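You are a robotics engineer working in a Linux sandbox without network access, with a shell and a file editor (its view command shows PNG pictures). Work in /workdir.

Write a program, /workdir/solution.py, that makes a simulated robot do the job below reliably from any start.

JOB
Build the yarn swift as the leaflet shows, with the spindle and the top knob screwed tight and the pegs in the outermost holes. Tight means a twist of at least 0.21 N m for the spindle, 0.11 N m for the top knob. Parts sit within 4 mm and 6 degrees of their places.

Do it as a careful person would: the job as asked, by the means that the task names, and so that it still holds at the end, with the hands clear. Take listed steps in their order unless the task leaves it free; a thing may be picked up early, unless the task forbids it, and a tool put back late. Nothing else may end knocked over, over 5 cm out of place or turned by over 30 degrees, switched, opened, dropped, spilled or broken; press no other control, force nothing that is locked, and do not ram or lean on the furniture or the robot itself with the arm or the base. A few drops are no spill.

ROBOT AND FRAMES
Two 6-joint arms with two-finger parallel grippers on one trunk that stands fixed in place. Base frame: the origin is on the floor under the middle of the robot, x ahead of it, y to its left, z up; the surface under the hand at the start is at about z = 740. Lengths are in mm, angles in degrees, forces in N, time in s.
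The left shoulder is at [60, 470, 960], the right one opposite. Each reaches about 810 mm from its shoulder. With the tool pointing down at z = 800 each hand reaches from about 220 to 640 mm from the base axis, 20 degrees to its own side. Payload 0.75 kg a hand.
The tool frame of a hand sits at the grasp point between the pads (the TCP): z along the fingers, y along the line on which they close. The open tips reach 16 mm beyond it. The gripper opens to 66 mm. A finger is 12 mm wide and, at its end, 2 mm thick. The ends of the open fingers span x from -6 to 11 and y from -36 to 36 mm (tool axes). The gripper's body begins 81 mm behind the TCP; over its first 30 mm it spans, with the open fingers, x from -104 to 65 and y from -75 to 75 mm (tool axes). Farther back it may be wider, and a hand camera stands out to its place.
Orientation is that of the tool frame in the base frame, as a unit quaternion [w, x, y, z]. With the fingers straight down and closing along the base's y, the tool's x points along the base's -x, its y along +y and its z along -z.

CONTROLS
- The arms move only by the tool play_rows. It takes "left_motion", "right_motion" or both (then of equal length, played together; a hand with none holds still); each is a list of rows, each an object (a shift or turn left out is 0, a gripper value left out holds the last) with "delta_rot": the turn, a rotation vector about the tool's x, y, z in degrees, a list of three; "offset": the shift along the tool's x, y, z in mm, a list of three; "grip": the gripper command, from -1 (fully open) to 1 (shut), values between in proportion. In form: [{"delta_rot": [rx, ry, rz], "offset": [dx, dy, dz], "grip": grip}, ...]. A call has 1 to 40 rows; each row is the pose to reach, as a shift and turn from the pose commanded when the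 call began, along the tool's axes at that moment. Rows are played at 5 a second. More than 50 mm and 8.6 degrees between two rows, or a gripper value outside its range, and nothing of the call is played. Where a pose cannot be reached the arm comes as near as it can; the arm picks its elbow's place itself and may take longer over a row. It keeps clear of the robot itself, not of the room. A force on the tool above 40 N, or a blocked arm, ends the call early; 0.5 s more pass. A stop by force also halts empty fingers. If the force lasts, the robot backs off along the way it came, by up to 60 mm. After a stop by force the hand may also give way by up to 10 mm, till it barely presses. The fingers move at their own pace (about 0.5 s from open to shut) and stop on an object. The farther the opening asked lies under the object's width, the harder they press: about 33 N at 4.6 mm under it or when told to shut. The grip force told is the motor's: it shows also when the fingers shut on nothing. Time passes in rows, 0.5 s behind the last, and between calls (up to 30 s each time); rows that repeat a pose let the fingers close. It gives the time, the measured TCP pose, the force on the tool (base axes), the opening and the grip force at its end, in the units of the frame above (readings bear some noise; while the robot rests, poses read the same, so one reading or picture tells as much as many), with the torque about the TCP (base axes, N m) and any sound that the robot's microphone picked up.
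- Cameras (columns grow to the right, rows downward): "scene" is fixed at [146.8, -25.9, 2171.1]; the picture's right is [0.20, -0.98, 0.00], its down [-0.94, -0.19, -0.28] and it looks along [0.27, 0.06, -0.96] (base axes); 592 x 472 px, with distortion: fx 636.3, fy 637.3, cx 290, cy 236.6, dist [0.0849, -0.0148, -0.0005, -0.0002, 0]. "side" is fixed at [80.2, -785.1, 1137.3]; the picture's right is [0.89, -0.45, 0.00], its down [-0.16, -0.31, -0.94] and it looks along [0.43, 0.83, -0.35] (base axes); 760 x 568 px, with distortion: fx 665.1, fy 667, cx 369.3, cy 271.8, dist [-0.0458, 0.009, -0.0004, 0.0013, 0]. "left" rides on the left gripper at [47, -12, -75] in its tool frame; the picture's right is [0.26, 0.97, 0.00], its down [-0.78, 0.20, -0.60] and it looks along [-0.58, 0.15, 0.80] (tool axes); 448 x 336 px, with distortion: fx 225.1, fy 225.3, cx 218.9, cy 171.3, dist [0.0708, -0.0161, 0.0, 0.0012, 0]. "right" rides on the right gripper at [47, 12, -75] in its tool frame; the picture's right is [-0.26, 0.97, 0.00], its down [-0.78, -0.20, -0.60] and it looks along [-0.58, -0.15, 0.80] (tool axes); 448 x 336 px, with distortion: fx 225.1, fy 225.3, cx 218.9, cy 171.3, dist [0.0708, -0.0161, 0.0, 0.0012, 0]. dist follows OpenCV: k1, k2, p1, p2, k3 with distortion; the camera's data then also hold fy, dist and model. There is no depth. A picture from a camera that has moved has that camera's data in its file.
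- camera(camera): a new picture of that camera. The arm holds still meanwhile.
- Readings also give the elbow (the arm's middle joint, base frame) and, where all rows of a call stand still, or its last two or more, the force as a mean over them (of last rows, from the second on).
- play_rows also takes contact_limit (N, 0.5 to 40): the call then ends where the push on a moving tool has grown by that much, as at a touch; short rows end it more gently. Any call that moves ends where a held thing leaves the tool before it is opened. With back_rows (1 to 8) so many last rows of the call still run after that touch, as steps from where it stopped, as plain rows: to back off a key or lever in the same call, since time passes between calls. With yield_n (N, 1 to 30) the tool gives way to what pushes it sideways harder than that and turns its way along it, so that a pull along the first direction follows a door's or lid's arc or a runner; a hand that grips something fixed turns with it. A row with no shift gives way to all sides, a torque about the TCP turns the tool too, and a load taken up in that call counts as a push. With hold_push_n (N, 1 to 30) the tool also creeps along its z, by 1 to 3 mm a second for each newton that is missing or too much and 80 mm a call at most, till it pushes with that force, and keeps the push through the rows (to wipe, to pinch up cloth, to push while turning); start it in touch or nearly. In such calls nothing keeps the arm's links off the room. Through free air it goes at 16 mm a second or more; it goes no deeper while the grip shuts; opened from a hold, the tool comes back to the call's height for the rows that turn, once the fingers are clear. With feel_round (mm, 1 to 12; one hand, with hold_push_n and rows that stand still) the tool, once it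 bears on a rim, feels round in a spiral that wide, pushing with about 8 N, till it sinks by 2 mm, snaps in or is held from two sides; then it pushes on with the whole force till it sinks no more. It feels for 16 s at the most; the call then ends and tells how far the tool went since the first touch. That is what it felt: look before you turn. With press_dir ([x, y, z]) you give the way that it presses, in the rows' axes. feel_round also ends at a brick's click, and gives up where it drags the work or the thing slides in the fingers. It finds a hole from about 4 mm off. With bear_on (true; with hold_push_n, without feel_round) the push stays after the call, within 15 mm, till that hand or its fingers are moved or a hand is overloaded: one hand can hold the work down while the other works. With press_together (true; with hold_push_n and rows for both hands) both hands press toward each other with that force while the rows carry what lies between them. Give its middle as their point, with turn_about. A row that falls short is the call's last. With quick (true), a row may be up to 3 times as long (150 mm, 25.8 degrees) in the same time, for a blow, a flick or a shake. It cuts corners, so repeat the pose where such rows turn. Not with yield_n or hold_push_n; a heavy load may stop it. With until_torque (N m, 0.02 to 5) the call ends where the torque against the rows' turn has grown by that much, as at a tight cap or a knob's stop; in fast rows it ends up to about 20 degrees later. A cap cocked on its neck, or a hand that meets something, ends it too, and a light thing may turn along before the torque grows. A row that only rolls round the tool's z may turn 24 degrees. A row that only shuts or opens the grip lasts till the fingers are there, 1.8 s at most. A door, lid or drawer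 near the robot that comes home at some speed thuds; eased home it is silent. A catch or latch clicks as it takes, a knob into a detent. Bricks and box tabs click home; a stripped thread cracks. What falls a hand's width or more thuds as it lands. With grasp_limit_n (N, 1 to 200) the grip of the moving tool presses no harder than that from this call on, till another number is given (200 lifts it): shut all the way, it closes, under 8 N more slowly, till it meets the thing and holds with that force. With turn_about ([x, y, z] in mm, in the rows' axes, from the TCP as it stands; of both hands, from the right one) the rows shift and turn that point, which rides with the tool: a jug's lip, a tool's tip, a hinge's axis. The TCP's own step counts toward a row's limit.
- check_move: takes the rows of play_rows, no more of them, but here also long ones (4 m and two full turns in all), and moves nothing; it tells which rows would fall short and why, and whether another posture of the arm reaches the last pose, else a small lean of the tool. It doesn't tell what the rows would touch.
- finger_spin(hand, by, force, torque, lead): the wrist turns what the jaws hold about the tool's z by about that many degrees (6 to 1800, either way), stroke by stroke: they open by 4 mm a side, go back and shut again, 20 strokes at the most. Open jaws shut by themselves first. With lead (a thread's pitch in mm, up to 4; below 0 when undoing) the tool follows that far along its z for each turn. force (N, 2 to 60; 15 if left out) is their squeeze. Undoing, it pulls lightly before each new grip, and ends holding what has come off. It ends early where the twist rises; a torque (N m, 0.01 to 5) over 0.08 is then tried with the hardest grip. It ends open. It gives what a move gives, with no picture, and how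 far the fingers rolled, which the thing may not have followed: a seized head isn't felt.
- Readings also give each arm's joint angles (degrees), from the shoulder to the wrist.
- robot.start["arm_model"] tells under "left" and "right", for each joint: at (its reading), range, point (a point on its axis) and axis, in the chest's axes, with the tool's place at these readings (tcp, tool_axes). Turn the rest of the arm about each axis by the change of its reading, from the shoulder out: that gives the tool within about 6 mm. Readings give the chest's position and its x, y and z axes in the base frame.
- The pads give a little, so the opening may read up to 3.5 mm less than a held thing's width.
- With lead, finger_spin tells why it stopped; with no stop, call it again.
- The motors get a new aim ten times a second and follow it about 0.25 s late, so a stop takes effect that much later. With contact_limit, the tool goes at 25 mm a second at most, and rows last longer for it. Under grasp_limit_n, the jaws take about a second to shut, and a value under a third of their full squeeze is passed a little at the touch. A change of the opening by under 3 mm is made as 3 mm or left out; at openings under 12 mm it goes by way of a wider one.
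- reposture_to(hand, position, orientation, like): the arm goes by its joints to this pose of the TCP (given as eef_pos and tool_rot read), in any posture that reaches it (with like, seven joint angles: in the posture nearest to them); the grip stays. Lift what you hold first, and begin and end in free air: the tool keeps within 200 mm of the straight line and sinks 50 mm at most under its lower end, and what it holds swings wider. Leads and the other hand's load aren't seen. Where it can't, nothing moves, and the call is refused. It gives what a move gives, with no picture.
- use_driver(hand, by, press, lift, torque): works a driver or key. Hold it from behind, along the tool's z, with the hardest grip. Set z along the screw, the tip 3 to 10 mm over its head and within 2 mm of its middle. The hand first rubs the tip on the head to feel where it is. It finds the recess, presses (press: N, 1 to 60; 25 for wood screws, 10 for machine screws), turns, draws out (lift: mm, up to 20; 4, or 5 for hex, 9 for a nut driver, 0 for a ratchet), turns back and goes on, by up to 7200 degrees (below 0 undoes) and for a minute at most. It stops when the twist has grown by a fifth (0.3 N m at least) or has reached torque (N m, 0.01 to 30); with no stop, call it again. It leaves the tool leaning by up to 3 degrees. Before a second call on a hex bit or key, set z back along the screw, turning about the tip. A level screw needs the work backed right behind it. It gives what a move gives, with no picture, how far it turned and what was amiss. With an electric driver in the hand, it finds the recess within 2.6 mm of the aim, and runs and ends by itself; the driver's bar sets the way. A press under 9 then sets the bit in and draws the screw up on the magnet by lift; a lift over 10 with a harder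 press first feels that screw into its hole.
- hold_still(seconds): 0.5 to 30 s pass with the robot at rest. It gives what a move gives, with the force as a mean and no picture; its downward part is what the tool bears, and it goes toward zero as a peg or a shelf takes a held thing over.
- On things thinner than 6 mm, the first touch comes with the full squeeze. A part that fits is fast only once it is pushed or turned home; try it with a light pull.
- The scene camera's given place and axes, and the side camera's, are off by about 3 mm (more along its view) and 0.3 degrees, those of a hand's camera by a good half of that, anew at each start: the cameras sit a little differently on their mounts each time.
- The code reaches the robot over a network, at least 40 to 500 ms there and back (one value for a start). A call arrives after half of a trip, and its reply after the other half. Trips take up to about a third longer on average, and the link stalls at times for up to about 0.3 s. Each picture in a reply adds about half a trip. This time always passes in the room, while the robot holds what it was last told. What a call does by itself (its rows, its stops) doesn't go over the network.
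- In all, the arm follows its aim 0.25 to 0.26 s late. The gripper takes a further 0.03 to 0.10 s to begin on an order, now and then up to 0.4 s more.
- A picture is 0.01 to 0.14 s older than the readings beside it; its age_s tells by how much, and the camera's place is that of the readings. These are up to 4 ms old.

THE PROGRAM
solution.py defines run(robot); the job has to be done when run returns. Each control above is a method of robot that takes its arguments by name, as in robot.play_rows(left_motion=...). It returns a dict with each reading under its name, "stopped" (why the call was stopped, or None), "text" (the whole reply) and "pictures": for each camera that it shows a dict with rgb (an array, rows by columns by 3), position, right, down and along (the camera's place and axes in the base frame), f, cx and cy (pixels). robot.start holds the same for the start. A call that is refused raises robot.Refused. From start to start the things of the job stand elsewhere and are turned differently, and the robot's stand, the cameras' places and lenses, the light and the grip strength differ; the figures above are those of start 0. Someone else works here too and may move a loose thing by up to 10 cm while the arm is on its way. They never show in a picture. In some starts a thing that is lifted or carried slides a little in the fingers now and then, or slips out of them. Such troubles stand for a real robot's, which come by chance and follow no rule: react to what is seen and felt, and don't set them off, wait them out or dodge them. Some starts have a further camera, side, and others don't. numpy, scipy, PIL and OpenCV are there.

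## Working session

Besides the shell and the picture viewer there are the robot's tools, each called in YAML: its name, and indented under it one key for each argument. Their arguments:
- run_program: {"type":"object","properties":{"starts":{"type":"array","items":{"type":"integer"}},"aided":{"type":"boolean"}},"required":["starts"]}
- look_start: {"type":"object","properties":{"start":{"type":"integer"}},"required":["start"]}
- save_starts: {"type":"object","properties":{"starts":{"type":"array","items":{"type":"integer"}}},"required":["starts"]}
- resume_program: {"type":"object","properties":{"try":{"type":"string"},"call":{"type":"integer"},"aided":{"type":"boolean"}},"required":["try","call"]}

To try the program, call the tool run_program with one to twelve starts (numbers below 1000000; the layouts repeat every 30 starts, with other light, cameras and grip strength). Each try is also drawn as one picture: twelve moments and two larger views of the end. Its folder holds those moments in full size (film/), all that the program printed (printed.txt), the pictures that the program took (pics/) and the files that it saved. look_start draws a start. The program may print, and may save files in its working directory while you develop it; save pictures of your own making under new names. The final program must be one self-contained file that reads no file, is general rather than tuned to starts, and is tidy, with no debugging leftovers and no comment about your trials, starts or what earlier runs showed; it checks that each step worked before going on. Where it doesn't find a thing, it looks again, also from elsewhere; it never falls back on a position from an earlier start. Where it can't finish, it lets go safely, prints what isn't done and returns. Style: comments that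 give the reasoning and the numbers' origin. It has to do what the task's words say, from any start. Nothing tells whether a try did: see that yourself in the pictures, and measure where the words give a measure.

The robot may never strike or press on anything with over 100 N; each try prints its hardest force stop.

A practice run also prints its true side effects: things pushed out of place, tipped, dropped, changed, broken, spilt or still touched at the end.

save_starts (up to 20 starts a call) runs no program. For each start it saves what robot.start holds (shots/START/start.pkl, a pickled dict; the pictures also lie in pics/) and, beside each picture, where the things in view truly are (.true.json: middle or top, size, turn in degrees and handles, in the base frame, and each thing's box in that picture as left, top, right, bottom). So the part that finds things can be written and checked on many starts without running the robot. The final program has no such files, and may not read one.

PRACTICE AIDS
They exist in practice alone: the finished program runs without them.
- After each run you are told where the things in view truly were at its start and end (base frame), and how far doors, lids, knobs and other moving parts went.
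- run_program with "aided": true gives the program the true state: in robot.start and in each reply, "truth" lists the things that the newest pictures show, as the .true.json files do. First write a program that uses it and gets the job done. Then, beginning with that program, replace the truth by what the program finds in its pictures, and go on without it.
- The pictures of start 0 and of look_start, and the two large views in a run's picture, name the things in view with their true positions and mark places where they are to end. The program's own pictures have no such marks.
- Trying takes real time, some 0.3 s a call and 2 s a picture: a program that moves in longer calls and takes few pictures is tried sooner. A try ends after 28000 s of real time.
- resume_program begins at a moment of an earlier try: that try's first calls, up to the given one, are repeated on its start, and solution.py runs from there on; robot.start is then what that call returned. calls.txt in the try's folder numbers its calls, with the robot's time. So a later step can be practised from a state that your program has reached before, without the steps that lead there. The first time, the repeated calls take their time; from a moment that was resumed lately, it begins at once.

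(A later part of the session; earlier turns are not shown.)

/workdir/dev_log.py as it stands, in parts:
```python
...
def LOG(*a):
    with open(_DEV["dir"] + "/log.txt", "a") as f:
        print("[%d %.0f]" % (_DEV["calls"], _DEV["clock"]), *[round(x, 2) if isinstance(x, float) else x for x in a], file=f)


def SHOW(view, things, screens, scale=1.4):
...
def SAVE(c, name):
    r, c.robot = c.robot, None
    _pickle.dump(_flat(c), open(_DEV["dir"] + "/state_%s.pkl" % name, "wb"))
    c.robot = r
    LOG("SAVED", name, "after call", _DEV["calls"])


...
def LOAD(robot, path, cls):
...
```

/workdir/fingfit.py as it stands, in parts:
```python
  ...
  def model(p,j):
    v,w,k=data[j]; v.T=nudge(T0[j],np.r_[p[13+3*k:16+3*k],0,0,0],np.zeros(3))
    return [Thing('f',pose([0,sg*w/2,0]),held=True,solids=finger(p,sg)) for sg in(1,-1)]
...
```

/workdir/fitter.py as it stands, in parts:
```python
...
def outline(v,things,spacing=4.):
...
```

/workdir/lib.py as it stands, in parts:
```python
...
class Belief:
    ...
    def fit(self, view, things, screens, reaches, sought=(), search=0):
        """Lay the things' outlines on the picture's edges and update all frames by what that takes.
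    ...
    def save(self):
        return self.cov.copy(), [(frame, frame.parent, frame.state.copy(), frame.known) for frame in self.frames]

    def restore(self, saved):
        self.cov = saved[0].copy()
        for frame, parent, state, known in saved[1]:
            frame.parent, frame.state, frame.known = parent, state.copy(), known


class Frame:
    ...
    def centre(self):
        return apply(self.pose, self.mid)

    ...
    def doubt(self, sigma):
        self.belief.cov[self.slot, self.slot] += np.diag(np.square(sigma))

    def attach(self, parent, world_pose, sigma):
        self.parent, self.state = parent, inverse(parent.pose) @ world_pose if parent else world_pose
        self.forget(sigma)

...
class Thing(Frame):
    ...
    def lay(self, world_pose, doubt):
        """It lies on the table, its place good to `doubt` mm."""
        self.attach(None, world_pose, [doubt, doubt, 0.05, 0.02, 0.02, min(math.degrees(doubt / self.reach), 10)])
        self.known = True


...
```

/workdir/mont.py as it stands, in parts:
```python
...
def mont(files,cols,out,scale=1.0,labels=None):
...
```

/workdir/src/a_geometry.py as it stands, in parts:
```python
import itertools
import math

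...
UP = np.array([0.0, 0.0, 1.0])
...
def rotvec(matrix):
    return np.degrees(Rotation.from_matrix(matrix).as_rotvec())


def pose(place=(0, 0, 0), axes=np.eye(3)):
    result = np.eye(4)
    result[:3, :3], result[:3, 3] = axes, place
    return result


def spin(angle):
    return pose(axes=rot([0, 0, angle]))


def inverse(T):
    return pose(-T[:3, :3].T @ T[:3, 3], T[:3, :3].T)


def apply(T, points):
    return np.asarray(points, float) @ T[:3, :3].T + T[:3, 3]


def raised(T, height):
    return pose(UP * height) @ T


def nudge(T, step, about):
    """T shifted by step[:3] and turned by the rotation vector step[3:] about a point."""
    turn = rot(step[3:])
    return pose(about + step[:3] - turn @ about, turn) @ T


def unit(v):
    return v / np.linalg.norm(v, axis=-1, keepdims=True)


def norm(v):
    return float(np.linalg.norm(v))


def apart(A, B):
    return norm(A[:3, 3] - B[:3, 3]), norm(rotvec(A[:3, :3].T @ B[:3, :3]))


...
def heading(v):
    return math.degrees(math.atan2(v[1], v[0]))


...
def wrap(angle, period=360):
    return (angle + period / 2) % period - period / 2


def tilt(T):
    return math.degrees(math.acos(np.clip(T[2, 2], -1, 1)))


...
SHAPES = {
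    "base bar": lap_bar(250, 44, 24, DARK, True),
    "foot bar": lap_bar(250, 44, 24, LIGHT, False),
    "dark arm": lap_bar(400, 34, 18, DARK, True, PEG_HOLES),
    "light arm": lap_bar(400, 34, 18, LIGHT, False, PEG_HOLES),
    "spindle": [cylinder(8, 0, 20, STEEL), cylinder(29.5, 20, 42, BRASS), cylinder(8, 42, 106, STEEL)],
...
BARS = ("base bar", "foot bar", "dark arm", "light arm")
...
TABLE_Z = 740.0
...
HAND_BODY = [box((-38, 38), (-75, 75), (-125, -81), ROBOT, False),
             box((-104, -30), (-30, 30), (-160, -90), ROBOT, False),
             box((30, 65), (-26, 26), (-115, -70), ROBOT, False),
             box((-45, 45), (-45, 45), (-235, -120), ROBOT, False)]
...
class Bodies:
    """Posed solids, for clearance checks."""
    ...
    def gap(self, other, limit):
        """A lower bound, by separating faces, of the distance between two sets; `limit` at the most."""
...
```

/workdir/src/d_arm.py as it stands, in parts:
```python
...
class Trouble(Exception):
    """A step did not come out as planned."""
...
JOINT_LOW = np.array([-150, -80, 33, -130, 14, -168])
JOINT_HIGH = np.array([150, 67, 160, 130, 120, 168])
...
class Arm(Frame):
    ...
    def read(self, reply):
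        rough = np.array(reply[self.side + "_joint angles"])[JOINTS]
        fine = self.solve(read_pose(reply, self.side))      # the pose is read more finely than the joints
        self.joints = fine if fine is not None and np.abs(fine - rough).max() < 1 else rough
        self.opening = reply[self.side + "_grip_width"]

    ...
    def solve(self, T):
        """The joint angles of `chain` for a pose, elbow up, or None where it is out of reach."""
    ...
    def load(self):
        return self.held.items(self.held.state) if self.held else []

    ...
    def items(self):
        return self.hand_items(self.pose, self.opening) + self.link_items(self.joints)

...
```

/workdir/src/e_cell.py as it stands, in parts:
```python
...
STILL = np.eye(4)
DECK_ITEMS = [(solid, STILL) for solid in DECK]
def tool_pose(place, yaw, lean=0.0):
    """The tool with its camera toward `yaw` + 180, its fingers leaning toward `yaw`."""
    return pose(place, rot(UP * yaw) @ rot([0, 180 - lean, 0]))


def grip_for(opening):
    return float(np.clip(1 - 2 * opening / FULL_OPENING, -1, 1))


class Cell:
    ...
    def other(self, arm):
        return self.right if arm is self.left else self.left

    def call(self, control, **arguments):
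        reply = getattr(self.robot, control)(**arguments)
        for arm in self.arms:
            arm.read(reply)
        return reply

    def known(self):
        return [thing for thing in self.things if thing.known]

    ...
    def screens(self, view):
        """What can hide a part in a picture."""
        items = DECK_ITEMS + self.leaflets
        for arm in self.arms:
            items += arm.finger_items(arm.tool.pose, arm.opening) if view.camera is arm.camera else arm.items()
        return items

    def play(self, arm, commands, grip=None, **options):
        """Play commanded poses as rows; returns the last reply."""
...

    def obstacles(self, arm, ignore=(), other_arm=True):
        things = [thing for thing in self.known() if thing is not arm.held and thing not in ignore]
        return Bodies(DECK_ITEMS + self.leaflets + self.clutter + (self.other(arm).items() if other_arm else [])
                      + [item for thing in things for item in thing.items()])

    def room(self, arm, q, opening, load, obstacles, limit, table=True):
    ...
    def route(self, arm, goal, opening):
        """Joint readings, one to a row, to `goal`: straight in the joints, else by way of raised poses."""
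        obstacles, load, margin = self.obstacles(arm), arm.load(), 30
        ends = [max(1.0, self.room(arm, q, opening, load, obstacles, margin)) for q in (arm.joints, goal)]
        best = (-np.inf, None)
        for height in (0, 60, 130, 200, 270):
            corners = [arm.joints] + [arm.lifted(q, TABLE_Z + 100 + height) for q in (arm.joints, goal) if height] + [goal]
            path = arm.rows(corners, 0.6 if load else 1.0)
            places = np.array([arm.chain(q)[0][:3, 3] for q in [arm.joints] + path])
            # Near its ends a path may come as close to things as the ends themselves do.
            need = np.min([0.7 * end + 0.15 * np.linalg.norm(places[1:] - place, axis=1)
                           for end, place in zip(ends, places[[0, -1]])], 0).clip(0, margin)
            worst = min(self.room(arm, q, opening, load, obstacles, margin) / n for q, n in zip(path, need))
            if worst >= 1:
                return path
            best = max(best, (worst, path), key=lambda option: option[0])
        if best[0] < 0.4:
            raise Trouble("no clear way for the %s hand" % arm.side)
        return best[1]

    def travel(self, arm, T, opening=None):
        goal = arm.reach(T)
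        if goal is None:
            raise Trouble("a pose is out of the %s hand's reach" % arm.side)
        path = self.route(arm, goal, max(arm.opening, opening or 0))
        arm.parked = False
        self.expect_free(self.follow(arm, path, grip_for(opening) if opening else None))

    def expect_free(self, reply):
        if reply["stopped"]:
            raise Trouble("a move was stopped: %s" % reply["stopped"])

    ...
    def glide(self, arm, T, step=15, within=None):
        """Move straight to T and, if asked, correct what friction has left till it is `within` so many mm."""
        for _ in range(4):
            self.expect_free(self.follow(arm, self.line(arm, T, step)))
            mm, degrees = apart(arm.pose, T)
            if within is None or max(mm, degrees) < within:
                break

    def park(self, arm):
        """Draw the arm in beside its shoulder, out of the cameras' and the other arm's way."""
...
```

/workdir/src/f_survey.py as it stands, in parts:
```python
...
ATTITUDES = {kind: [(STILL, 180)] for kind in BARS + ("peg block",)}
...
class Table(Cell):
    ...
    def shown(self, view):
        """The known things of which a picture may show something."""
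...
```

View /workdir/runs/009_start6/film.png

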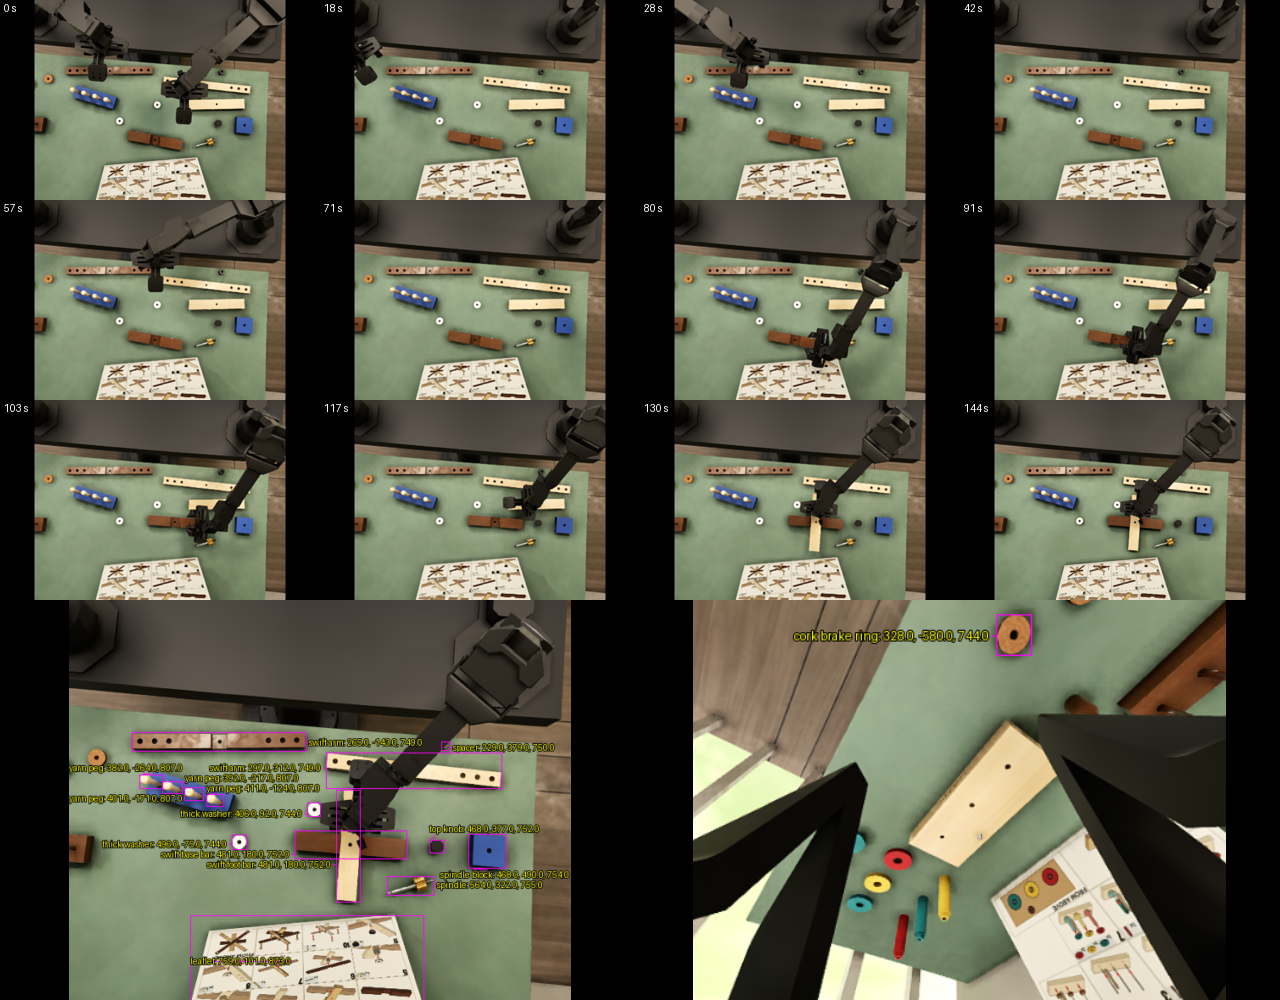

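```bash
cd /workdir && cat devtools.py replay.py mont.py; python3 -c "
import json
d=json.load(open('shots/6/pics/000_scene.true.json'))
print(type(d)); 
for t in (d if isinstance(d,list) else d.get('things',d)): print(t)
" | cut -c1-250
```

```text
from lib import *
import pickle,json,glob
from mont import mont
np.set_printoptions(precision=2,suppress=True,linewidth=200)
def start(i): return pickle.load(open(f'/workdir/shots/{i}/start.pkl','rb'))
NAME={'swift base bar':'base bar','swift foot bar':'foot bar','thick washer':'washer','top knob':'knob','yarn peg':'peg'}
def truth(i):
    T={}
    for f in glob.glob(f'/workdir/shots/{i}/pics/*.true.json'):
        for t in json.load(open(f))['things']: T[(t['name'],tuple(t['centre']))]=t
    W=[]
    for t in T.values():
        k=NAME.get(t['name'],t['name'])
        if k=='swift arm': k='dark arm' if t['centre'][1]<50 else 'light arm'
        if k not in SHAPES: continue
        R=rot([0,0,t['yaw']])
        if k=='spindle' and t['tilt']>45: R=R@rot([0,t['tilt'],0])
        c=np.array(t['centre'])-R[:,2]*t['size'][2]/2
        W.append((k,pose(c,R)))
    return W
def drawfit(view,things,screens,scale=1.5,gamma=.7):
    im=((view.rgb[...,::-1]/255.)**gamma*255).astype(np.uint8); im=cv2.resize(im,None,fx=scale,fy=scale,interpolation=cv2.INTER_CUBIC)
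    if things:
        o=Outline(view,things,screens)
        if len(o.owner):
            e,w=o.measure(view,3)
            for p,r,w in zip(o.pixels,e,w):
                cv2.circle(im,tuple(np.round(((p+.5)*scale-.5)*16).astype(int)),12,(0,255,0) if abs(r)<1.3 and w>.3 else (0,0,255) if w>.3 else (255,0,255),-1,cv2.LINE_AA,4)
    return im

def loadpic(base):
    d=json.load(open(base+'.json')); d['rgb']=cv2.imread(base+'.png')[...,::-1].copy(); return d
def wire(im,view,items,scale,col=(0,255,255)):
    for s,T in items:
        C=apply(T,s.corners)
        for e in s.edges:
            P=np.linspace(C[e[0]],C[e[1]],8)
            if (apply(inverse(view.camera.pose),P)[:,2]>20).all(): cv2.polylines(im,[np.round(view.project(P)*scale).astype(np.int32)],False,col,1)
    return im
"""Offline: feed a run's recorded replies to the current lib. usage: replay.py rundir"""
import sys,pickle,os,shutil,lib
def records(d):
    f=open(d+'/calls.pkl','rb'); out=[]
    while True:
        try: out.append(pickle.load(f))
        except EOFError: return out
class Replay:
    Refused=RuntimeError
    def __init__(s,d):
        r=records(d); s.start,s.calls,s.i=r[0],r[1:],0
    def __getattr__(s,name):
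        def f(**kw):
            if s.i>=len(s.calls): raise SystemExit('end of record')
            n,k,r=s.calls[s.i]; s.i+=1; lib._DEV['calls']+=1; lib._DEV['n']=0; lib._DEV['clock']=r.get('clock',lib._DEV['clock'])
            if n!=name or k.get('camera')!=kw.get('camera'): raise SystemExit('diverged at %d: %s vs %s'%(s.i,n,name))
            return r
        return f
if __name__=='__main__':
    shutil.rmtree('/workdir/off',ignore_errors=True); os.makedirs('/workdir/off'); lib._DEV['dir']='/workdir/off'
    lib.run(Replay(sys.argv[1]))
import sys,cv2,numpy as np
def mont(files,cols,out,scale=1.0,labels=None):
    ims=[]
    for i,f in enumerate(files):
        im=cv2.imread(f) if isinstance(f,str) else f
        if im is None: im=np.zeros((100,100,3),np.uint8)
        if scale!=1: im=cv2.resize(im,None,fx=scale,fy=scale,interpolation=cv2.INTER_CUBIC if scale>1 else cv2.INTER_AREA)
        im=im.copy()
        l=labels[i] if labels else (f[-28:] if isinstance(f,str) else '')
        cv2.putText(im,str(l),(3,14),0,0.45,(0,255,255),1)
        ims.append(im)
    h=max(i.shape[0] for i in ims);w=max(i.shape[1] for i in ims)
    rows=(len(ims)+cols-1)//cols
    M=np.zeros((rows*h,cols*w,3),np.uint8)
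    for k,im in enumerate(ims):
        M[k//cols*h:k//cols*h+im.shape[0],k%cols*w:k%cols*w+im.shape[1]]=im
    cv2.imwrite(out,M)
if __name__=='__main__':
    mont(sys.argv[4:],int(sys.argv[2]),sys.argv[1],float(sys.argv[3]))
<class 'dict'>
{'name': 'swift base bar', 'centre': [568.0, 96.0, 752.0], 'size': [250.0, 44.0, 24.0], 'yaw': -96.0, 'tilt': 0, 'foot_top_z': [740.0, 764.0], 'box': [218, 307, 351, 355]}
{'name': 'swift foot bar', 'centre': [383.0, 363.0, 752.0], 'size': [250.0, 44.0, 24.0], 'yaw': -84.0, 'tilt': 0, 'foot_top_z': [740.0, 764.0], 'box': [364, 233, 496, 259]}
{'name': 'spacer', 'centre': [229.0, 379.0, 750.0], 'size': [26.0, 26.0, 20.0], 'yaw': 30.0, 'tilt': 0, 'foot_top_z': [740.0, 760.0], 'box': [433, 163, 449, 177]}
{'name': 'thick washer', 'centre': [496.0, -75.0, 744.0], 'size': [32.0, 32.0, 8.0], 'yaw': 164.0, 'tilt': 0, 'foot_top_z': [740.0, 748.0], 'box': [192, 277, 209, 294]}
{'name': 'swift arm', 'centre': [265.0, -143.0, 749.0], 'size': [400.0, 34.0, 18.0], 'yaw': 95.0, 'tilt': 0, 'foot_top_z': [740.0, 758.0], 'box': [74, 156, 279, 178]}
{'name': 'swift arm', 'centre': [297.0, 312.0, 749.0], 'size': [400.0, 34.0, 18.0], 'yaw': -92.0, 'tilt': 0, 'foot_top_z': [740.0, 758.0], 'box': [304, 180, 510, 222]}
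{'name': 'thick washer', 'centre': [406.0, 92.0, 744.0], 'size': [32.0, 32.0, 8.0], 'yaw': 77.0, 'tilt': 0, 'foot_top_z': [740.0, 748.0], 'box': [281, 239, 297, 255]}
{'name': 'yarn peg', 'centre': [411.0, -124.0, 807.0], 'size': [19.0, 19.0, 118.0], 'yaw': -102.0, 'tilt': 0, 'foot_top_z': [748.0, 866.0], 'box': [162, 229, 182, 243]}
{'name': 'yarn peg', 'centre': [401.0, -171.0, 807.0], 'size': [19.0, 19.0, 118.0], 'yaw': -102.0, 'tilt': 0, 'foot_top_z': [748.0, 866.0], 'box': [136, 221, 158, 236]}
{'name': 'yarn peg', 'centre': [392.0, -217.0, 807.0], 'size': [19.0, 19.0, 118.0], 'yaw': -102.0, 'tilt': 0, 'foot_top_z': [748.0, 866.0], 'box': [110, 214, 133, 228]}
{'name': 'yarn peg', 'centre': [382.0, -264.0, 807.0], 'size': [19.0, 19.0, 118.0], 'yaw': -102.0, 'tilt': 0, 'foot_top_z': [748.0, 866.0], 'box': [83, 206, 110, 222]}
{'name': 'spindle', 'centre': [564.0, 322.0, 755.0], 'size': [30.0, 30.0, 106.0], 'yaw': -69.0, 'tilt': 90, 'foot_top_z': [740.0, 770.0], 'box': [375, 326, 430, 348]}
{'name': 'top knob', 'centre': [468.0, 377.0, 752.0], 'size': [30.0, 30.0, 24.0], 'yaw': 153.0, 'tilt': 0, 'foot_top_z': [740.0, 764.0], 'box': [425, 283, 442, 298]}
{'name': 'peg block', 'centre': [396.0, -194.0, 755.0], 'size': [190.0, 56.0, 30.0], 'yaw': -102.0, 'tilt': 0, 'foot_top_z': [740.0, 770.0], 'box': [90, 201, 196, 258]}
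{'name': 'spindle block', 'centre': [468.0, 490.0, 754.0], 'size': [70.0, 70.0, 28.0], 'yaw': -90.0, 'tilt': 0, 'foot_top_z': [740.0, 768.0], 'box': [471, 276, 515, 316]}
{'name': 'leaflet', 'centre': [759.0, 101.0, 873.0], 'size': [420.0, 193.0, 265.0], 'yaw': -80.0, 'tilt': 0, 'foot_top_z': [740.0, 1005.0], 'box': [143, 372, 418, 480]}
```

```bash
cd /workdir && cp src/g_hands.py old_g_hands.py && cat > src/g_grips.py <<'EOF'
# ---------------------------------------------------------------- choosing grips

# How each kind is gripped: its width there, and the points (x, z) in it on which the pads may centre.
# A bar is taken just beside its notch: the fingers stay clear of the bar that crosses it, and the
# camera sees its middle.
BITES = {"base bar": (44, [(-38, 13)]), "foot bar": (44, [(-38, 13), (-48, 13)]),
         "dark arm": (34, [(-30, 10), (-42, 10)]), "light arm": (34, [(-33, 10), (-43, 10)]),
         "spindle": (29.5, [(0, 32)]), "spacer": (26, [(0, 11)]), "washer": (32, [(0, 4.5)]),
         "knob": (29.5, [(0, 18)]), "peg": (19, [(0, 109)])}
PAD_X, TIP_Z, TIP_HALF = 3.3, 16.0, 5.0        # the pad's middle line, the tip and half its width, tool axes
LEANS = (0, 12, -12, 24, -24, 34, -34, 45, -45)
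MOST_LEAN = 57
FLOOR_CELL = 5.0


def backed(T, distance):
    return T @ pose([0, 0, -distance])


def lean(T):
    return 180 - tilt(T)


@functools.lru_cache(None)
def grips(kind):
    """Tool poses in a part's frame. A round part may stand or lie, so it has them at every pitch."""
    width, bites = BITES[kind]
    height = max(solid.corners[:, 2].max() for solid in SHAPES[kind])
    pitches = LEANS if kind in BARS else sorted({wrap(a + turn) for a in LEANS for turn in (0, 90, 180, 270)})
    part, result = Bodies([(solid, STILL) for solid in SHAPES[kind]]), []
    for (x, z), pitch in itertools.product(bites, pitches):
        sin, cos = abs(math.sin(math.radians(pitch))), abs(math.cos(math.radians(pitch)))
        # The tips pass the bite by up to 9 mm, but stay 2 mm off any face that the part may rest on.
        faces = [(z if abs(pitch) < 90 else height - z, cos, sin), (np.inf if kind in BARS else width / 2, sin, cos)]
        depth = min([9] + [(far - 2 - TIP_HALF * across) / along for far, along, across in faces if along > 0.5])
        T = tool_pose([x, 0, z], 0, pitch) @ pose([-PAD_X, 0, depth - TIP_Z])
        if depth > -0.5 and Bodies([(solid, T) for solid in HAND_BODY]).gap(part, 5) >= 5:
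            result.append(T)
    return result


def alike(thing, at):
    """Poses in which a part looks as it does at `at` and the jaws of its grips close level."""
    if thing.kind in BARS:
        turns = (0, 180)
    elif abs(at[2, 2]) > 0.7:
        turns = range(0, 360, 15)
    else:
        turns = heading(at[2]) + np.array([0, 180])
    return [at @ spin(turn) for turn in turns]


class Stance:
    """A part at one pose, and what it costs each hand to hold it there in each grip."""

    def __init__(self, cell, thing, at, rise=40, care=1):
        self.cell, self.thing, self.at, self.rise, self.care = cell, thing, at, rise, care
        self.copies, self.rated, self.obstacles = alike(thing, at), {}, cell.obstacles(None, [thing])
        # The lean alone is a lower bound of the cost, which spares most of the work.
        leans = [min(lean(T @ grip) for T in self.copies[:2]) for grip in grips(thing.kind)]
        self.bounds = {(arm, i): care * (angle / 40) ** 2 for i, angle in enumerate(leans) for arm in cell.arms
                       if angle < MOST_LEAN}

    def hold(self, key):
        """The cost of a hand and grip (infinite if it won't do), and the part's pose as it is then turned."""
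        if key not in self.rated:
            arm, grip = key[0], grips(self.thing.kind)[key[1]]
            solved = [(arm.solve(T @ grip), T) for T in self.copies if lean(T @ grip) < MOST_LEAN]
            solved = [((abs(q[3]) + abs(q[5])) / 400, T) for q, T in solved if q is not None]
            best = (np.inf, None)
            for twist, T in sorted(solved, key=first):
                if twist < best[0]:
                    best = min(best, (twist + self.strain(arm, T @ grip), T), key=first)
            self.rated[key] = (best[0] + self.bounds[key], best[1])
        return self.rated[key]

    def strain(self, arm, T):
        """More near the joints' limits and near other things, at T and on the ways in and out."""
        joints = [arm.solve(aim) for aim in (T, raised(T, self.rise), backed(T, 60))]
        if any(q is None for q in joints):
            return np.inf
        spare = np.minimum(joints - JOINT_LOW, JOINT_HIGH - joints).min() - 3
        room, opening = 12, BITES[self.thing.kind][0] + 12
        for q in joints:
            if spare < 0 or room < 2:
                return np.inf
            room = self.cell.room(arm, q - arm.state[:6], opening, [], self.obstacles, room, False)
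        return max(0, 1 - spare / 15) + 2 * (1 - room / 12) ** 2 if room >= 2 else np.inf

    def link(self, other, limit=np.inf):
        """The cheapest hand and grip that take the part from here to another stance: its cost and key."""
        best = (limit, None)
        for bound, key in sorted(((b + other.bounds[k], k) for k, b in self.bounds.items() if k in other.bounds), key=first):
            if bound < best[0] and self.hold(key)[0] + other.bounds[key] < best[0]:
                best = min(best, (self.hold(key)[0] + other.hold(key)[0], key), key=first)
        return best if best[1] else (np.inf, None)


class Floor:
    """A map of the table that tells how far each place is from the nearest of some solids or from its edge."""

    def __init__(self, table, items, edge=0):
        self.low = table.low - 300
        free = np.zeros(np.int32((table.high + 300 - self.low) / FLOOR_CELL), np.uint8)
        (x0, y0), (x1, y1) = (self.cells(corner) for corner in (table.low - edge, table.high + edge))
        free[x0:x1, y0:y1] = 1
        for solid, T in items:
            cv2.fillConvexPoly(free, cv2.convexHull(self.cells(apply(T, solid.corners))[:, ::-1].copy()), 0)
        self.distance = cv2.distanceTransform(free, cv2.DIST_L2, 5) * FLOOR_CELL

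    def cells(self, points):
        return np.round((points[..., :2] - self.low) / FLOOR_CELL).astype(np.int32)

    def room(self, places, outline):
        """For each place, the least distance of an outline's points when it is moved there."""
        i, j = np.moveaxis(self.cells(places[:, None, :2] + outline[:, :2]), -1, 0)
        return self.distance[i.clip(0, self.distance.shape[0] - 1), j.clip(0, self.distance.shape[1] - 1)].min(1)


def footprint(items):
    """Points 12 mm apart round the shadow of some solids."""
    hull = cv2.convexHull(np.vstack([apply(T, s.corners)[:, :2] for s, T in items]).astype(np.float32))[:, 0]
    return np.vstack([np.linspace(a, b, int(norm(b - a) / 12) + 1, endpoint=False) for a, b in zip(hull, np.roll(hull, 1, 0))])


EOF
python3 - <<'EOF'
import re
p='/workdir/src/a_geometry.py'; s=open(p).read()
s=s.replace("import itertools\n","import functools\nimport itertools\n")
s=s.replace("def apart(A, B):","def first(option):\n    return option[0]\n\n\ndef apart(A, B):")
open(p,'w').write(s)
p='/workdir/src/e_cell.py'; s=open(p).read()
s=s.replace('''    def obstacles(self, arm, ignore=(), other_arm=True):
        things = [thing for thing in self.known() if thing is not arm.held and thing not in ignore]
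        return Bodies(DECK_ITEMS + self.leaflets + self.clutter + (self.other(arm).items() if other_arm else [])
                      + [item for thing in things for item in thing.items()])
''','''    def standing(self, ignore=()):
        """All solids that no hand holds, the robot's arms apart."""
        things = [thing for thing in self.known() if thing not in ignore and all(thing is not a.held for a in self.arms)]
        return DECK_ITEMS + self.leaflets + self.clutter + [item for thing in things for item in thing.items()]

    def obstacles(self, arm, ignore=()):
        return Bodies(self.standing(ignore) + (self.other(arm).items() if arm else []))
''')
s=s.replace("key=lambda option: option[0]","key=first")
open(p,'w').write(s)
p='/workdir/src/f_survey.py'; s=open(p).read()
s=s.replace("key=lambda option: option[0]","key=first")
open(p,'w').write(s)
EOF
git init -q . 2>/dev/null; rm src/g_hands.py
cat > src/h_hands.py <<'EOF'
# ---------------------------------------------------------------- gripping and placing

class Moved(Trouble):
    """A part is not where the plan had it."""


class Hands(Table):
    """Taking parts up and setting them down."""

    def spots(self, thing, near, keep_out=()):
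        """Free resting poses for a part, the roomiest of those near a place first, and no two much alike."""
        floor = Floor(self, self.standing([thing]) + list(keep_out))
        places = np.array([(x, y, TABLE_Z) for x in np.arange(250, self.high[0], 15) for y in np.arange(-400, self.high[1], 15)])
        rest, period = ATTITUDES[thing.kind][0]
        yaws = np.arange(0, period, 15 if thing.kind in BARS else 30)
        room = np.array([floor.room(places, footprint(thing.items(spin(yaw) @ rest))) for yaw in yaws])
        cost = np.where(room > 14, (1 - np.minimum(room, 45) / 45) ** 2 + np.linalg.norm((places - near)[:, :2], axis=1) / 400, np.inf)
        while cost.min() < np.inf:
            k, i = np.unravel_index(cost.argmin(), cost.shape)
            yield cost[k, i], pose(places[i]) @ spin(yaws[k]) @ rest
            cost[k, np.linalg.norm(places - places[i], axis=1) < 50] = np.inf

    def relay(self, start, goal, limit=np.inf, keep_out=()):
        """The best stance on the table by way of which a part gets to its goal, if it costs under `limit`."""
        best, near = (limit, None), (start.at[:3, 3] + goal.at[:3, 3]) / 2
        for n, (cost, at) in enumerate(self.spots(start.thing, near, keep_out)):
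            if cost >= best[0] or n > (40 if best[1] or limit < np.inf else 300):
                break
            stance = Stance(self, start.thing, at)
            cost += goal.link(stance, best[0] - cost)[0]
            if cost < best[0]:
                best = min(best, (cost + start.link(stance, best[0] - cost)[0], stance), key=first)
        return best[1]

    def look(self, arm, *wanted):
        """Fit what the hand camera shows; returns the picture and those of the wanted things that it fails to show."""
        view = self.view(arm.side)
        things, saved = self.shown(view), self.belief.save()
        self.belief.fit(view, things, self.screens(view), (7, 5, 3, 3))
        missing = [thing for thing in wanted if thing not in things or thing.support < 0.4]
        LOG("look", arm.side, [(t.kind, round(t.seen), round(t.expected)) for t in wanted]); SHOW(view, things, self.screens(view))
        if missing:
            self.belief.restore(saved)
        return view, missing

    def sight(self, arm, thing):
        """Measure a part on the table from where the hand is; search the picture for it if it has been moved."""
        before = thing.centre
        if not thing.parent:
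            thing.lay(thing.pose, 3)
        view, missing = self.look(arm, thing)
        if missing:
            raise Moved("the %s is not where it was" % thing.kind)
        LOG("sight", thing.kind, thing.centre - before)

    def set_jaws(self, arm, opening):
        self.expect_free(self.call("play_rows", **{arm.side + "_motion": [{"grip": grip_for(opening)}]}))

    def clasp(self, arm, thing):
        """Shut the jaws on a part, which centres it and squares it with the pads."""
        width = BITES[thing.kind][0]
        self.set_jaws(arm, 0)
        LOG("clasp", thing.kind, arm.opening)
        if not width - 5.5 < arm.opening < width + 2:
            raise Trouble("the %s is not between the jaws" % thing.kind)
        held = inverse(arm.pose) @ thing.pose
        across = held[:3, 1] if thing.kind in BARS else unit(np.cross(held[:3, 2], np.cross([0, 1, 0], held[:3, 2])))
        square = np.degrees(np.cross(across, [0, np.sign(across[1]), 0]))
        held = nudge(held, np.r_[0, 0, 0, square], np.zeros(3))
        held[1, 3] = 0
        arm.tool.attach(arm, arm.pose, np.zeros(6))
        thing.attach(arm.tool, arm.pose @ held, [1.5, 0.5, 1.5, 1, 2.5, 1])
        arm.held = thing
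        arm.lag_cov[1:3, 0, 0] += 0.3 ** 2

    def pick(self, stance, key):
        arm, thing, grip = key[0], stance.thing, grips(stance.thing.kind)[key[1]]
        turned = stance.hold(key)[1]

        def aim():
            return matched(thing, thing.pose, turned) @ grip

        self.park(self.other(arm))
        self.travel(arm, backed(aim(), 60), BITES[thing.kind][0] + 14)
        self.sight(arm, thing)
        self.glide(arm, backed(aim(), 25))
        self.sight(arm, thing)
        self.glide(arm, aim(), 8, 1.0)
        thing.state = thing.state @ inverse(thing.pose) @ matched(thing, thing.pose, turned)
        self.clasp(arm, thing)
        self.glide(arm, raised(arm.pose, stance.rise), 10)
        before = thing.state
        self.look(arm, thing)
        LOG("in hand", (thing.state - before)[:3, 3], rotvec(thing.state[:3, :3] @ before[:3, :3].T))

    def holding_at(self, arm, T):
        """The tool's pose that has the held part at T."""
        return T @ inverse(arm.held.state)

    def miss(self, arm, T):
        return ((arm.pose @ arm.held.state)[:3, 3] - T[:3, 3])

    def release(self, arm, parent, T, sigma):
        thing = arm.held
        self.set_jaws(arm, BITES[thing.kind][0] + 9)
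        arm.held = None
        thing.attach(parent, T, sigma)
        self.glide(arm, backed(arm.pose, 45), 10)

    def set_down(self, arm, goal):
        thing = arm.held
        self.travel(arm, self.holding_at(arm, raised(goal, 40)))
        thing.doubt([1, 0.2, 1, 0.3, 2, 0.3])
        self.look(arm, thing)
        self.glide(arm, self.holding_at(arm, raised(goal, 6)), 10, 1.5)
        self.glide(arm, self.holding_at(arm, raised(goal, -2.5)), 3)
        LOG("down", self.miss(arm, goal))
        self.release(arm, None, goal, [2, 2, 0.05, 0.02, 0.02, 1.5])
        self.sight(arm, thing)

    def fetch(self, thing, at, rise, care=2):
        """Get a part into a hand, in a grip that can set it at `at`; returns the arm and that pose as turned."""
        for _ in range(4):
            start, goal = Stance(self, thing, thing.pose), Stance(self, thing, at, rise, care)
            cost, key = start.link(goal)
            # Setting a part down on the way is counted as 1.5.
            stance = self.relay(start, goal, cost - 1.5) if cost > 2.5 else None
            LOG("fetch", thing.kind, cost, key and (key[0].side, lean(start.hold(key)[1] @ grips(thing.kind)[key[1]])), stance and stance.at[:3, 3])
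            if stance:
                key = start.link(stance)[1]
                self.pick(start, key)
                self.set_down(key[0], stance.hold(key)[1])
            elif key:
                self.pick(start, key)
                return key[0], goal.hold(key)[1]
        raise Trouble("no hand can take the %s to its place" % thing.kind)


def matched(thing, at, model):
    """The pose, of those in which a part looks as it does at `at`, that is turned most like `model`."""
    M = at[:3, :3].T @ model[:3, :3]
    turn = heading([M[0, 0] + M[1, 1], M[1, 0] - M[0, 1]])
    return at @ spin(180 * round(turn / 180) if thing.kind in BARS else turn)


EOF
cat > x4.py <<'EOF'
def say(r):
    return [l for l in r["text"].split("\n") if not l.startswith(("left", "right", "chest"))]


def feel(c, arm, push=8, radius=4):
    r = c.play(arm, [arm.command] * 3, hold_push_n=push, feel_round=radius, press_dir=(arm.pose[:3, :3].T @ -UP).tolist())
    LOG("feel", r["stopped"], say(r))


def fit_on(c, arm, seat, entry, *refs):
    thing = arm.held
    c.travel(arm, c.holding_at(arm, raised(seat(), entry + 28)))
    thing.doubt([1, 0.2, 1, 0.3, 2, 0.3])
    c.look(arm, thing, *refs)
    c.glide(arm, c.holding_at(arm, raised(seat(), entry + 12)), 8)
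    c.look(arm, thing, *refs)
    for h in (7, 4, 2):
        h = min(h, c.miss(arm, raised(seat(), entry))[2] - 1)
        c.glide(arm, c.holding_at(arm, raised(seat(), entry + h)), 2)
        m = c.miss(arm, raised(seat(), entry))
        LOG("hover", h, m, rotvec((arm.pose @ thing.state)[:3, :3] @ seat()[:3, :3].T))
    c.glide(arm, c.holding_at(arm, raised(seat(), entry - 6)), 2)
    m = c.miss(arm, raised(seat(), entry))
    LOG("entry", m)
    if m[2] > -3:
        feel(c, arm)
        LOG("felt", c.miss(arm, raised(seat(), entry)))


def run(robot):
    c = LOAD(robot, "/workdir/runs/009_start6/state_foot.pkl", Hands)
    base, foot, spindle = c.part["base bar"], c.part["foot bar"], c.part["spindle"]
    arm, goal = c.fetch(spindle, raised(base.pose, 12), 40)
    rel = inverse(base.pose) @ goal
    seat = lambda: base.pose @ rel
    SAVE(c, "held")
    fit_on(c, arm, seat, 12, base, foot)
    c.glide(arm, c.holding_at(arm, raised(seat(), -5)), 3)
    LOG("seat", c.miss(arm, seat()))
    base.doubt([1, 1, 0, 0, 0, 1])
    c.release(arm, base, seat(), [.5, .5, 3, 2, 2, 0])
    c.look(arm, spindle, foot, base)
    LOG("spindle", spindle.state[:3, 3], rotvec(spindle.state[:3, :3]))
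    SAVE(c, "stood")
EOF
python3 build.py x4.py dev_log.py && cat > t11.py <<'EOF'
from devtools import *
import time
c=LOAD(None,"/workdir/runs/009_start6/state_foot.pkl",Hands)
base, foot, spindle = c.part["base bar"], c.part["foot bar"], c.part["spindle"]
for t in c.known(): print(t.kind,t.centre, t.pose[:3,2])
for k in BITES: print(k,len(grips(k)))
t=time.time()
s,g=Stance(c,spindle,spindle.pose),Stance(c,spindle,raised(base.pose,12),40,2)
print(s.link(g),time.time()-t)
st=c.relay(s,g); print(st.at,s.link(st),st.link(g),time.time()-t)
EOF
python3 t11.py
```

```text
peg block [ 395.92 -194.15  755.01] [-0. -0.  1.]
spindle block [468.49 490.22 754.01] [-0. -0.  1.]
light arm [297.37 312.15 749.01] [-0.  0.  1.]
dark arm [ 265.05 -142.8   749.01] [-0.  0.  1.]
foot bar [481.12 179.78 752.43] [-0.  0.  1.]
base bar [481.12 179.76 752.  ] [-0.  0.  1.]
spindle [564.63 323.4  754.75] [ 0.37 -0.93  0.  ]
washer [495.38 -75.17 744.01] [-0.  0.  1.]
washer [406.51  92.13 744.01] [-0.  0.  1.]
spacer [468.82 379.21 750.  ] [-0.  0.  1.]
knob [229.36 377.2  752.  ] [0. 0. 1.]
peg [ 380.87 -264.57  807.  ] [ 0. -0.  1.]
peg [ 390.82 -217.62  807.  ] [ 0. -0.  1.]
peg [ 400.87 -170.69  807.01] [ 0. -0.  1.]
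peg [ 410.86 -123.71  807.01] [ 0. -0.  1.]
base bar 8
foot bar 16
dark arm 14
light arm 14
spindle 32
spacer 32
washer 20
knob 32
peg 26
(inf, None) 0.0023136138916015625
[[ -0.     1.    -0.   400.  ]
 [ -0.    -0.    -1.   418.  ]
 [ -1.     0.     0.   754.75]
 [  0.     0.     0.     1.  ]] (np.float64(0.3233725496600596), (<lib.Arm object at 0x7f3b94160980>, 24)) (np.float64(4.463109274725888), (<lib.Arm object at 0x7f3b94160980>, 13)) 0.27080678939819336
```

resume_program:
  try: "009_start6"
  call: 65

```text
start 6: the program ran to its end; ended at 181 s after 21 calls; force stops 0; side effects: none; picture: runs/010_start6/film.png
truly, at the start (base frame, mm): swift base bar middle [568.0, 96.0, 752.0], turned -96.0 degrees; swift foot bar middle [383.0, 363.0, 752.0], turned -84.0 degrees; spacer middle [229.0, 379.0, 750.0], turned 30.0 degrees; thick washer middle [496.0, -75.0, 744.0], turned 164.0 degrees; swift arm middle [265.0, -143.0, 749.0], turned 95.0 degrees; swift arm middle [297.0, 312.0, 749.0], turned -92.0 degrees; thick washer middle [406.0, 92.0, 744.0], turned 77.0 degrees; yarn peg middle [411.0, -124.0, 807.0], turned -102.0 degrees; yarn peg middle [401.0, -171.0, 807.0], turned -102.0 degrees; yarn peg middle [392.0, -217.0, 807.0], turned -102.0 degrees; yarn peg middle [382.0, -264.0, 807.0], turned -102.0 degrees; spindle middle [564.0, 322.0, 755.0], turned -69.0 degrees; top knob middle [468.0, 377.0, 752.0], turned 153.0 degrees; peg block middle [396.0, -194.0, 755.0], turned -102.0 degrees; spindle block middle [468.0, 490.0, 754.0], turned -90.0 degrees; leaflet middle [759.0, 101.0, 873.0], turned -80.0 degrees
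truly, at the end (base frame, mm): swift base bar middle [481.0, 180.0, 752.0], turned -90.0 degrees; swift foot bar middle [481.0, 180.0, 752.0], turned -180.0 degrees; spacer middle [229.0, 379.0, 750.0], turned 30.0 degrees; thick washer middle [496.0, -75.0, 744.0], turned 164.0 degrees; swift arm middle [265.0, -143.0, 749.0], turned 95.0 degrees; swift arm middle [297.0, 312.0, 749.0], turned -92.0 degrees; thick washer middle [406.0, 92.0, 744.0], turned 77.0 degrees; yarn peg middle [411.0, -124.0, 807.0], turned -102.0 degrees; yarn peg middle [401.0, -171.0, 807.0], turned -102.0 degrees; yarn peg middle [392.0, -217.0, 807.0], turned -102.0 degrees; yarn peg middle [382.0, -264.0, 807.0], turned -102.0 degrees; spindle middle [394.0, 363.0, 754.0], turned 180.0 degrees; top knob middle [468.0, 377.0, 752.0], turned 153.0 degrees; spindle block middle [468.0, 490.0, 754.0], turned -90.0 degrees; cork brake ring middle [328.0, -580.0, 744.0], turned -90.0 degrees; yarn guide post middle [458.0, -590.0, 808.0], turned -90.0 degrees
^^^^^^^^^^^^^^^^^^^^^^^^^^^^^^^^^^^^^^^^^^^^^^^^^^^^^
  File "solution.py", line 1424, in run
    arm, goal = c.fetch(spindle, raised(base.pose, 12), 40)
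                ~~~~~~~^^^^^^^^^^^^^^^^^^^^^^^^^^^^^^^^^^^^
  File "solution.py", line 1378, in fetch
    self.set_down(key[0], stance.hold(key)[1])
    ~~~~~~~~~~~~~^^^^^^^^^^^^^^^^^^^^^^^^^^^^^
  File "solution.py", line 1365, in set_down
    self.sight(arm, thing)
    ~~~~~~~~~~^^^^^^^^^^^^
  File "solution.py", line 1299, in sight
    raise Moved("the %s is not where it was" % thing.kind)
<run_path>.Moved: the spindle is not where it was
```

```bash
cd /workdir && head -20 runs/010_start6/log.txt | cut -c1-200; python3 mont.py v/a.png 3 0.7 runs/010_start6/fit*.jpg
```

```text
[65 0] fetch spindle inf None [400.   418.   754.75]
[67 151] look left [('spindle', 71, 107)]
[67 151] sight spindle [-0.22  0.13  0.  ]
[69 154] look left [('spindle', 83, 126)]
[69 154] sight spindle [ 0.11 -0.03  0.  ]
[74 160] clasp spindle 29.2
[76 162] look left [('spindle', 96, 127)]
[76 162] in hand [ 0.78 -0.16 -0.45] [ 0.01  0.06 -0.2 ]
[78 169] look left [('spindle', 92, 127)]
[83 176] down [-1.69 -0.59  0.19]
[86 180] look left [('spindle', 44, 112)]
[86 180] Traceback (most recent call last):
  File "solution.py", line 1525, in run
    _run(robot if type(robot).__name__ == "Replay" else Recorder(robot))
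    ~~~~^^^^^^^^^^^^^^^^^^^^^^^^^^^^^^^^^^^^^^^^^^^^^^^^^^^^^^^^^^^^^^^^
  File "solution.py", line 1424, in run
    arm, goal = c.fetch(spindle, raised(base.pose, 12), 40)
                ~~~~~~~^^^^^^^^^^^^^^^^^^^^^^^^^^^^^^^^^^^^
  File "solution.py", line 1378, in fetch
    self.set_down(key[0], stance.hold(key)[1])
```

View /workdir/v/a.png

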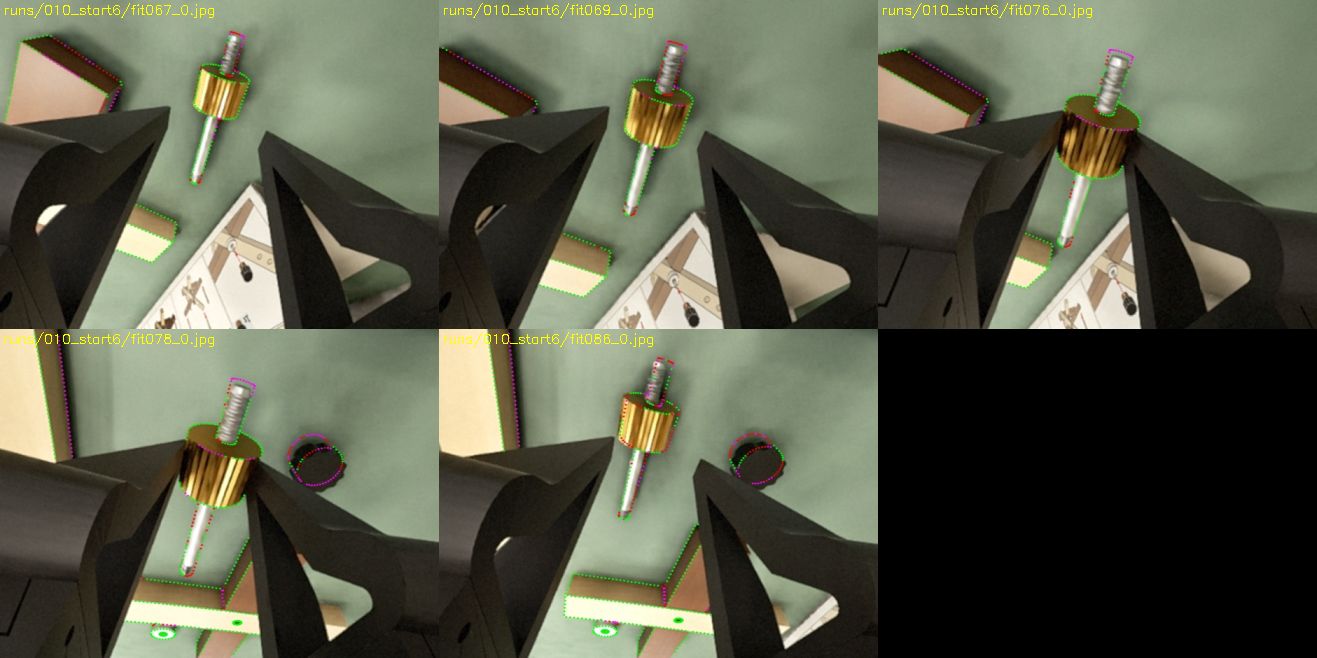

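```bash
cd /workdir && ls runs/010_start6/pics | head -20; python3 - <<'EOF'
import cv2,glob
from mont import mont
fs=sorted(glob.glob('/workdir/runs/010_start6/pics/*left.png'))[-5:]
ims=[cv2.imread(f) for f in fs]
mont([ims[2][30:270,150:290],ims[3][30:270,150:400],ims[4][10:250,150:400]],3,'v/a.png',2.2)
EOF
python3 -c "
import json
for i in range(30):
    import glob
    for f in glob.glob(f'/workdir/shots/{i}/pics/*scene.true.json'):
        for t in json.load(open(f))['things']:
            if t['name']=='spindle': print(i,t['centre'],t['size'],t['tilt'],t['foot_top_z'],end=' | ')
"
```

```text
086_left.json
086_left.png
089_left.json
089_left.png
091_left.json
091_left.png
099_left.json
099_left.png
101_left.json
101_left.png
111_left.json
111_left.png
0 [685.0, 126.0, 755.0] [30.0, 30.0, 106.0] 90 [740.0, 770.0] | 1 [647.0, 246.0, 755.0] [30.0, 30.0, 106.0] 90 [740.0, 770.0] | 2 [519.0, 17.0, 755.0] [30.0, 30.0, 106.0] 90 [740.0, 770.0] | 3 [612.0, 497.0, 755.0] [30.0, 30.0, 106.0] 90 [740.0, 770.0] | 4 [505.0, 340.0, 755.0] [30.0, 30.0, 106.0] 90 [740.0, 770.0] | 5 [559.0, 569.0, 755.0] [30.0, 30.0, 106.0] 90 [740.0, 770.0] | 6 [564.0, 322.0, 755.0] [30.0, 30.0, 106.0] 90 [740.0, 770.0] | 7 [606.0, 451.0, 755.0] [30.0, 30.0, 106.0] 90 [740.0, 770.0] | 8 [317.0, 552.0, 758.0] [30.0, 30.0, 106.0] 85 [734.0, 781.0] | 9 [539.0, 157.0, 755.0] [30.0, 30.0, 106.0] 90 [740.0, 770.0] | 10 [513.0, 261.0, 755.0] [30.0, 30.0, 106.0] 90 [740.0, 770.0] | 11 [657.0, 333.0, 755.0] [30.0, 30.0, 106.0] 90 [740.0, 770.0] | 12 [545.0, 366.0, 755.0] [30.0, 30.0, 106.0] 90 [740.0, 770.0] | 13 [445.0, 228.0, 755.0] [30.0, 30.0, 106.0] 90 [740.0, 770.0] | 14 [454.0, 194.0, 755.0] [30.0, 30.0, 106.0] 90 [740.0, 770.0] | 15 [491.0, 244.0, 755.0] [30.0, 30.0, 106.0] 90 [740.0, 770.0] | 16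 [507.0, 303.0, 755.0] [30.0, 30.0, 106.0] 90 [740.0, 770.0] | 17 [541.0, 232.0, 755.0] [30.0, 30.0, 106.0] 90 [740.0, 770.0] | 18 [600.0, 401.0, 755.0] [30.0, 30.0, 106.0] 90 [740.0, 770.0] | 19 [509.0, 265.0, 755.0] [30.0, 30.0, 106.0] 90 [740.0, 770.0] | 20 [556.0, 380.0, 755.0] [30.0, 30.0, 106.0] 90 [740.0, 770.0] | 21 [507.0, 165.0, 755.0] [30.0, 30.0, 106.0] 90 [740.0, 770.0] | 22 [539.0, 495.0, 755.0] [30.0, 30.0, 106.0] 90 [740.0, 770.0] | 23 [365.0, 576.0, 755.0] [30.0, 30.0, 106.0] 90 [740.0, 770.0] | 24 [622.0, 226.0, 755.0] [30.0, 30.0, 106.0] 90 [740.0, 770.0] | 25 [466.0, 291.0, 755.0] [30.0, 30.0, 106.0] 90 [740.0, 770.0] | 26 [534.0, 296.0, 755.0] [30.0, 30.0, 106.0] 90 [740.0, 770.0] | 27 [568.0, 168.0, 755.0] [30.0, 30.0, 106.0] 90 [740.0, 770.0] | 28 [514.0, 239.0, 755.0] [30.0, 30.0, 106.0] 90 [740.0, 770.0] | 29 [542.0, 276.0, 755.0] [30.0, 30.0, 106.0] 90 [740.0, 770.0] | 
```

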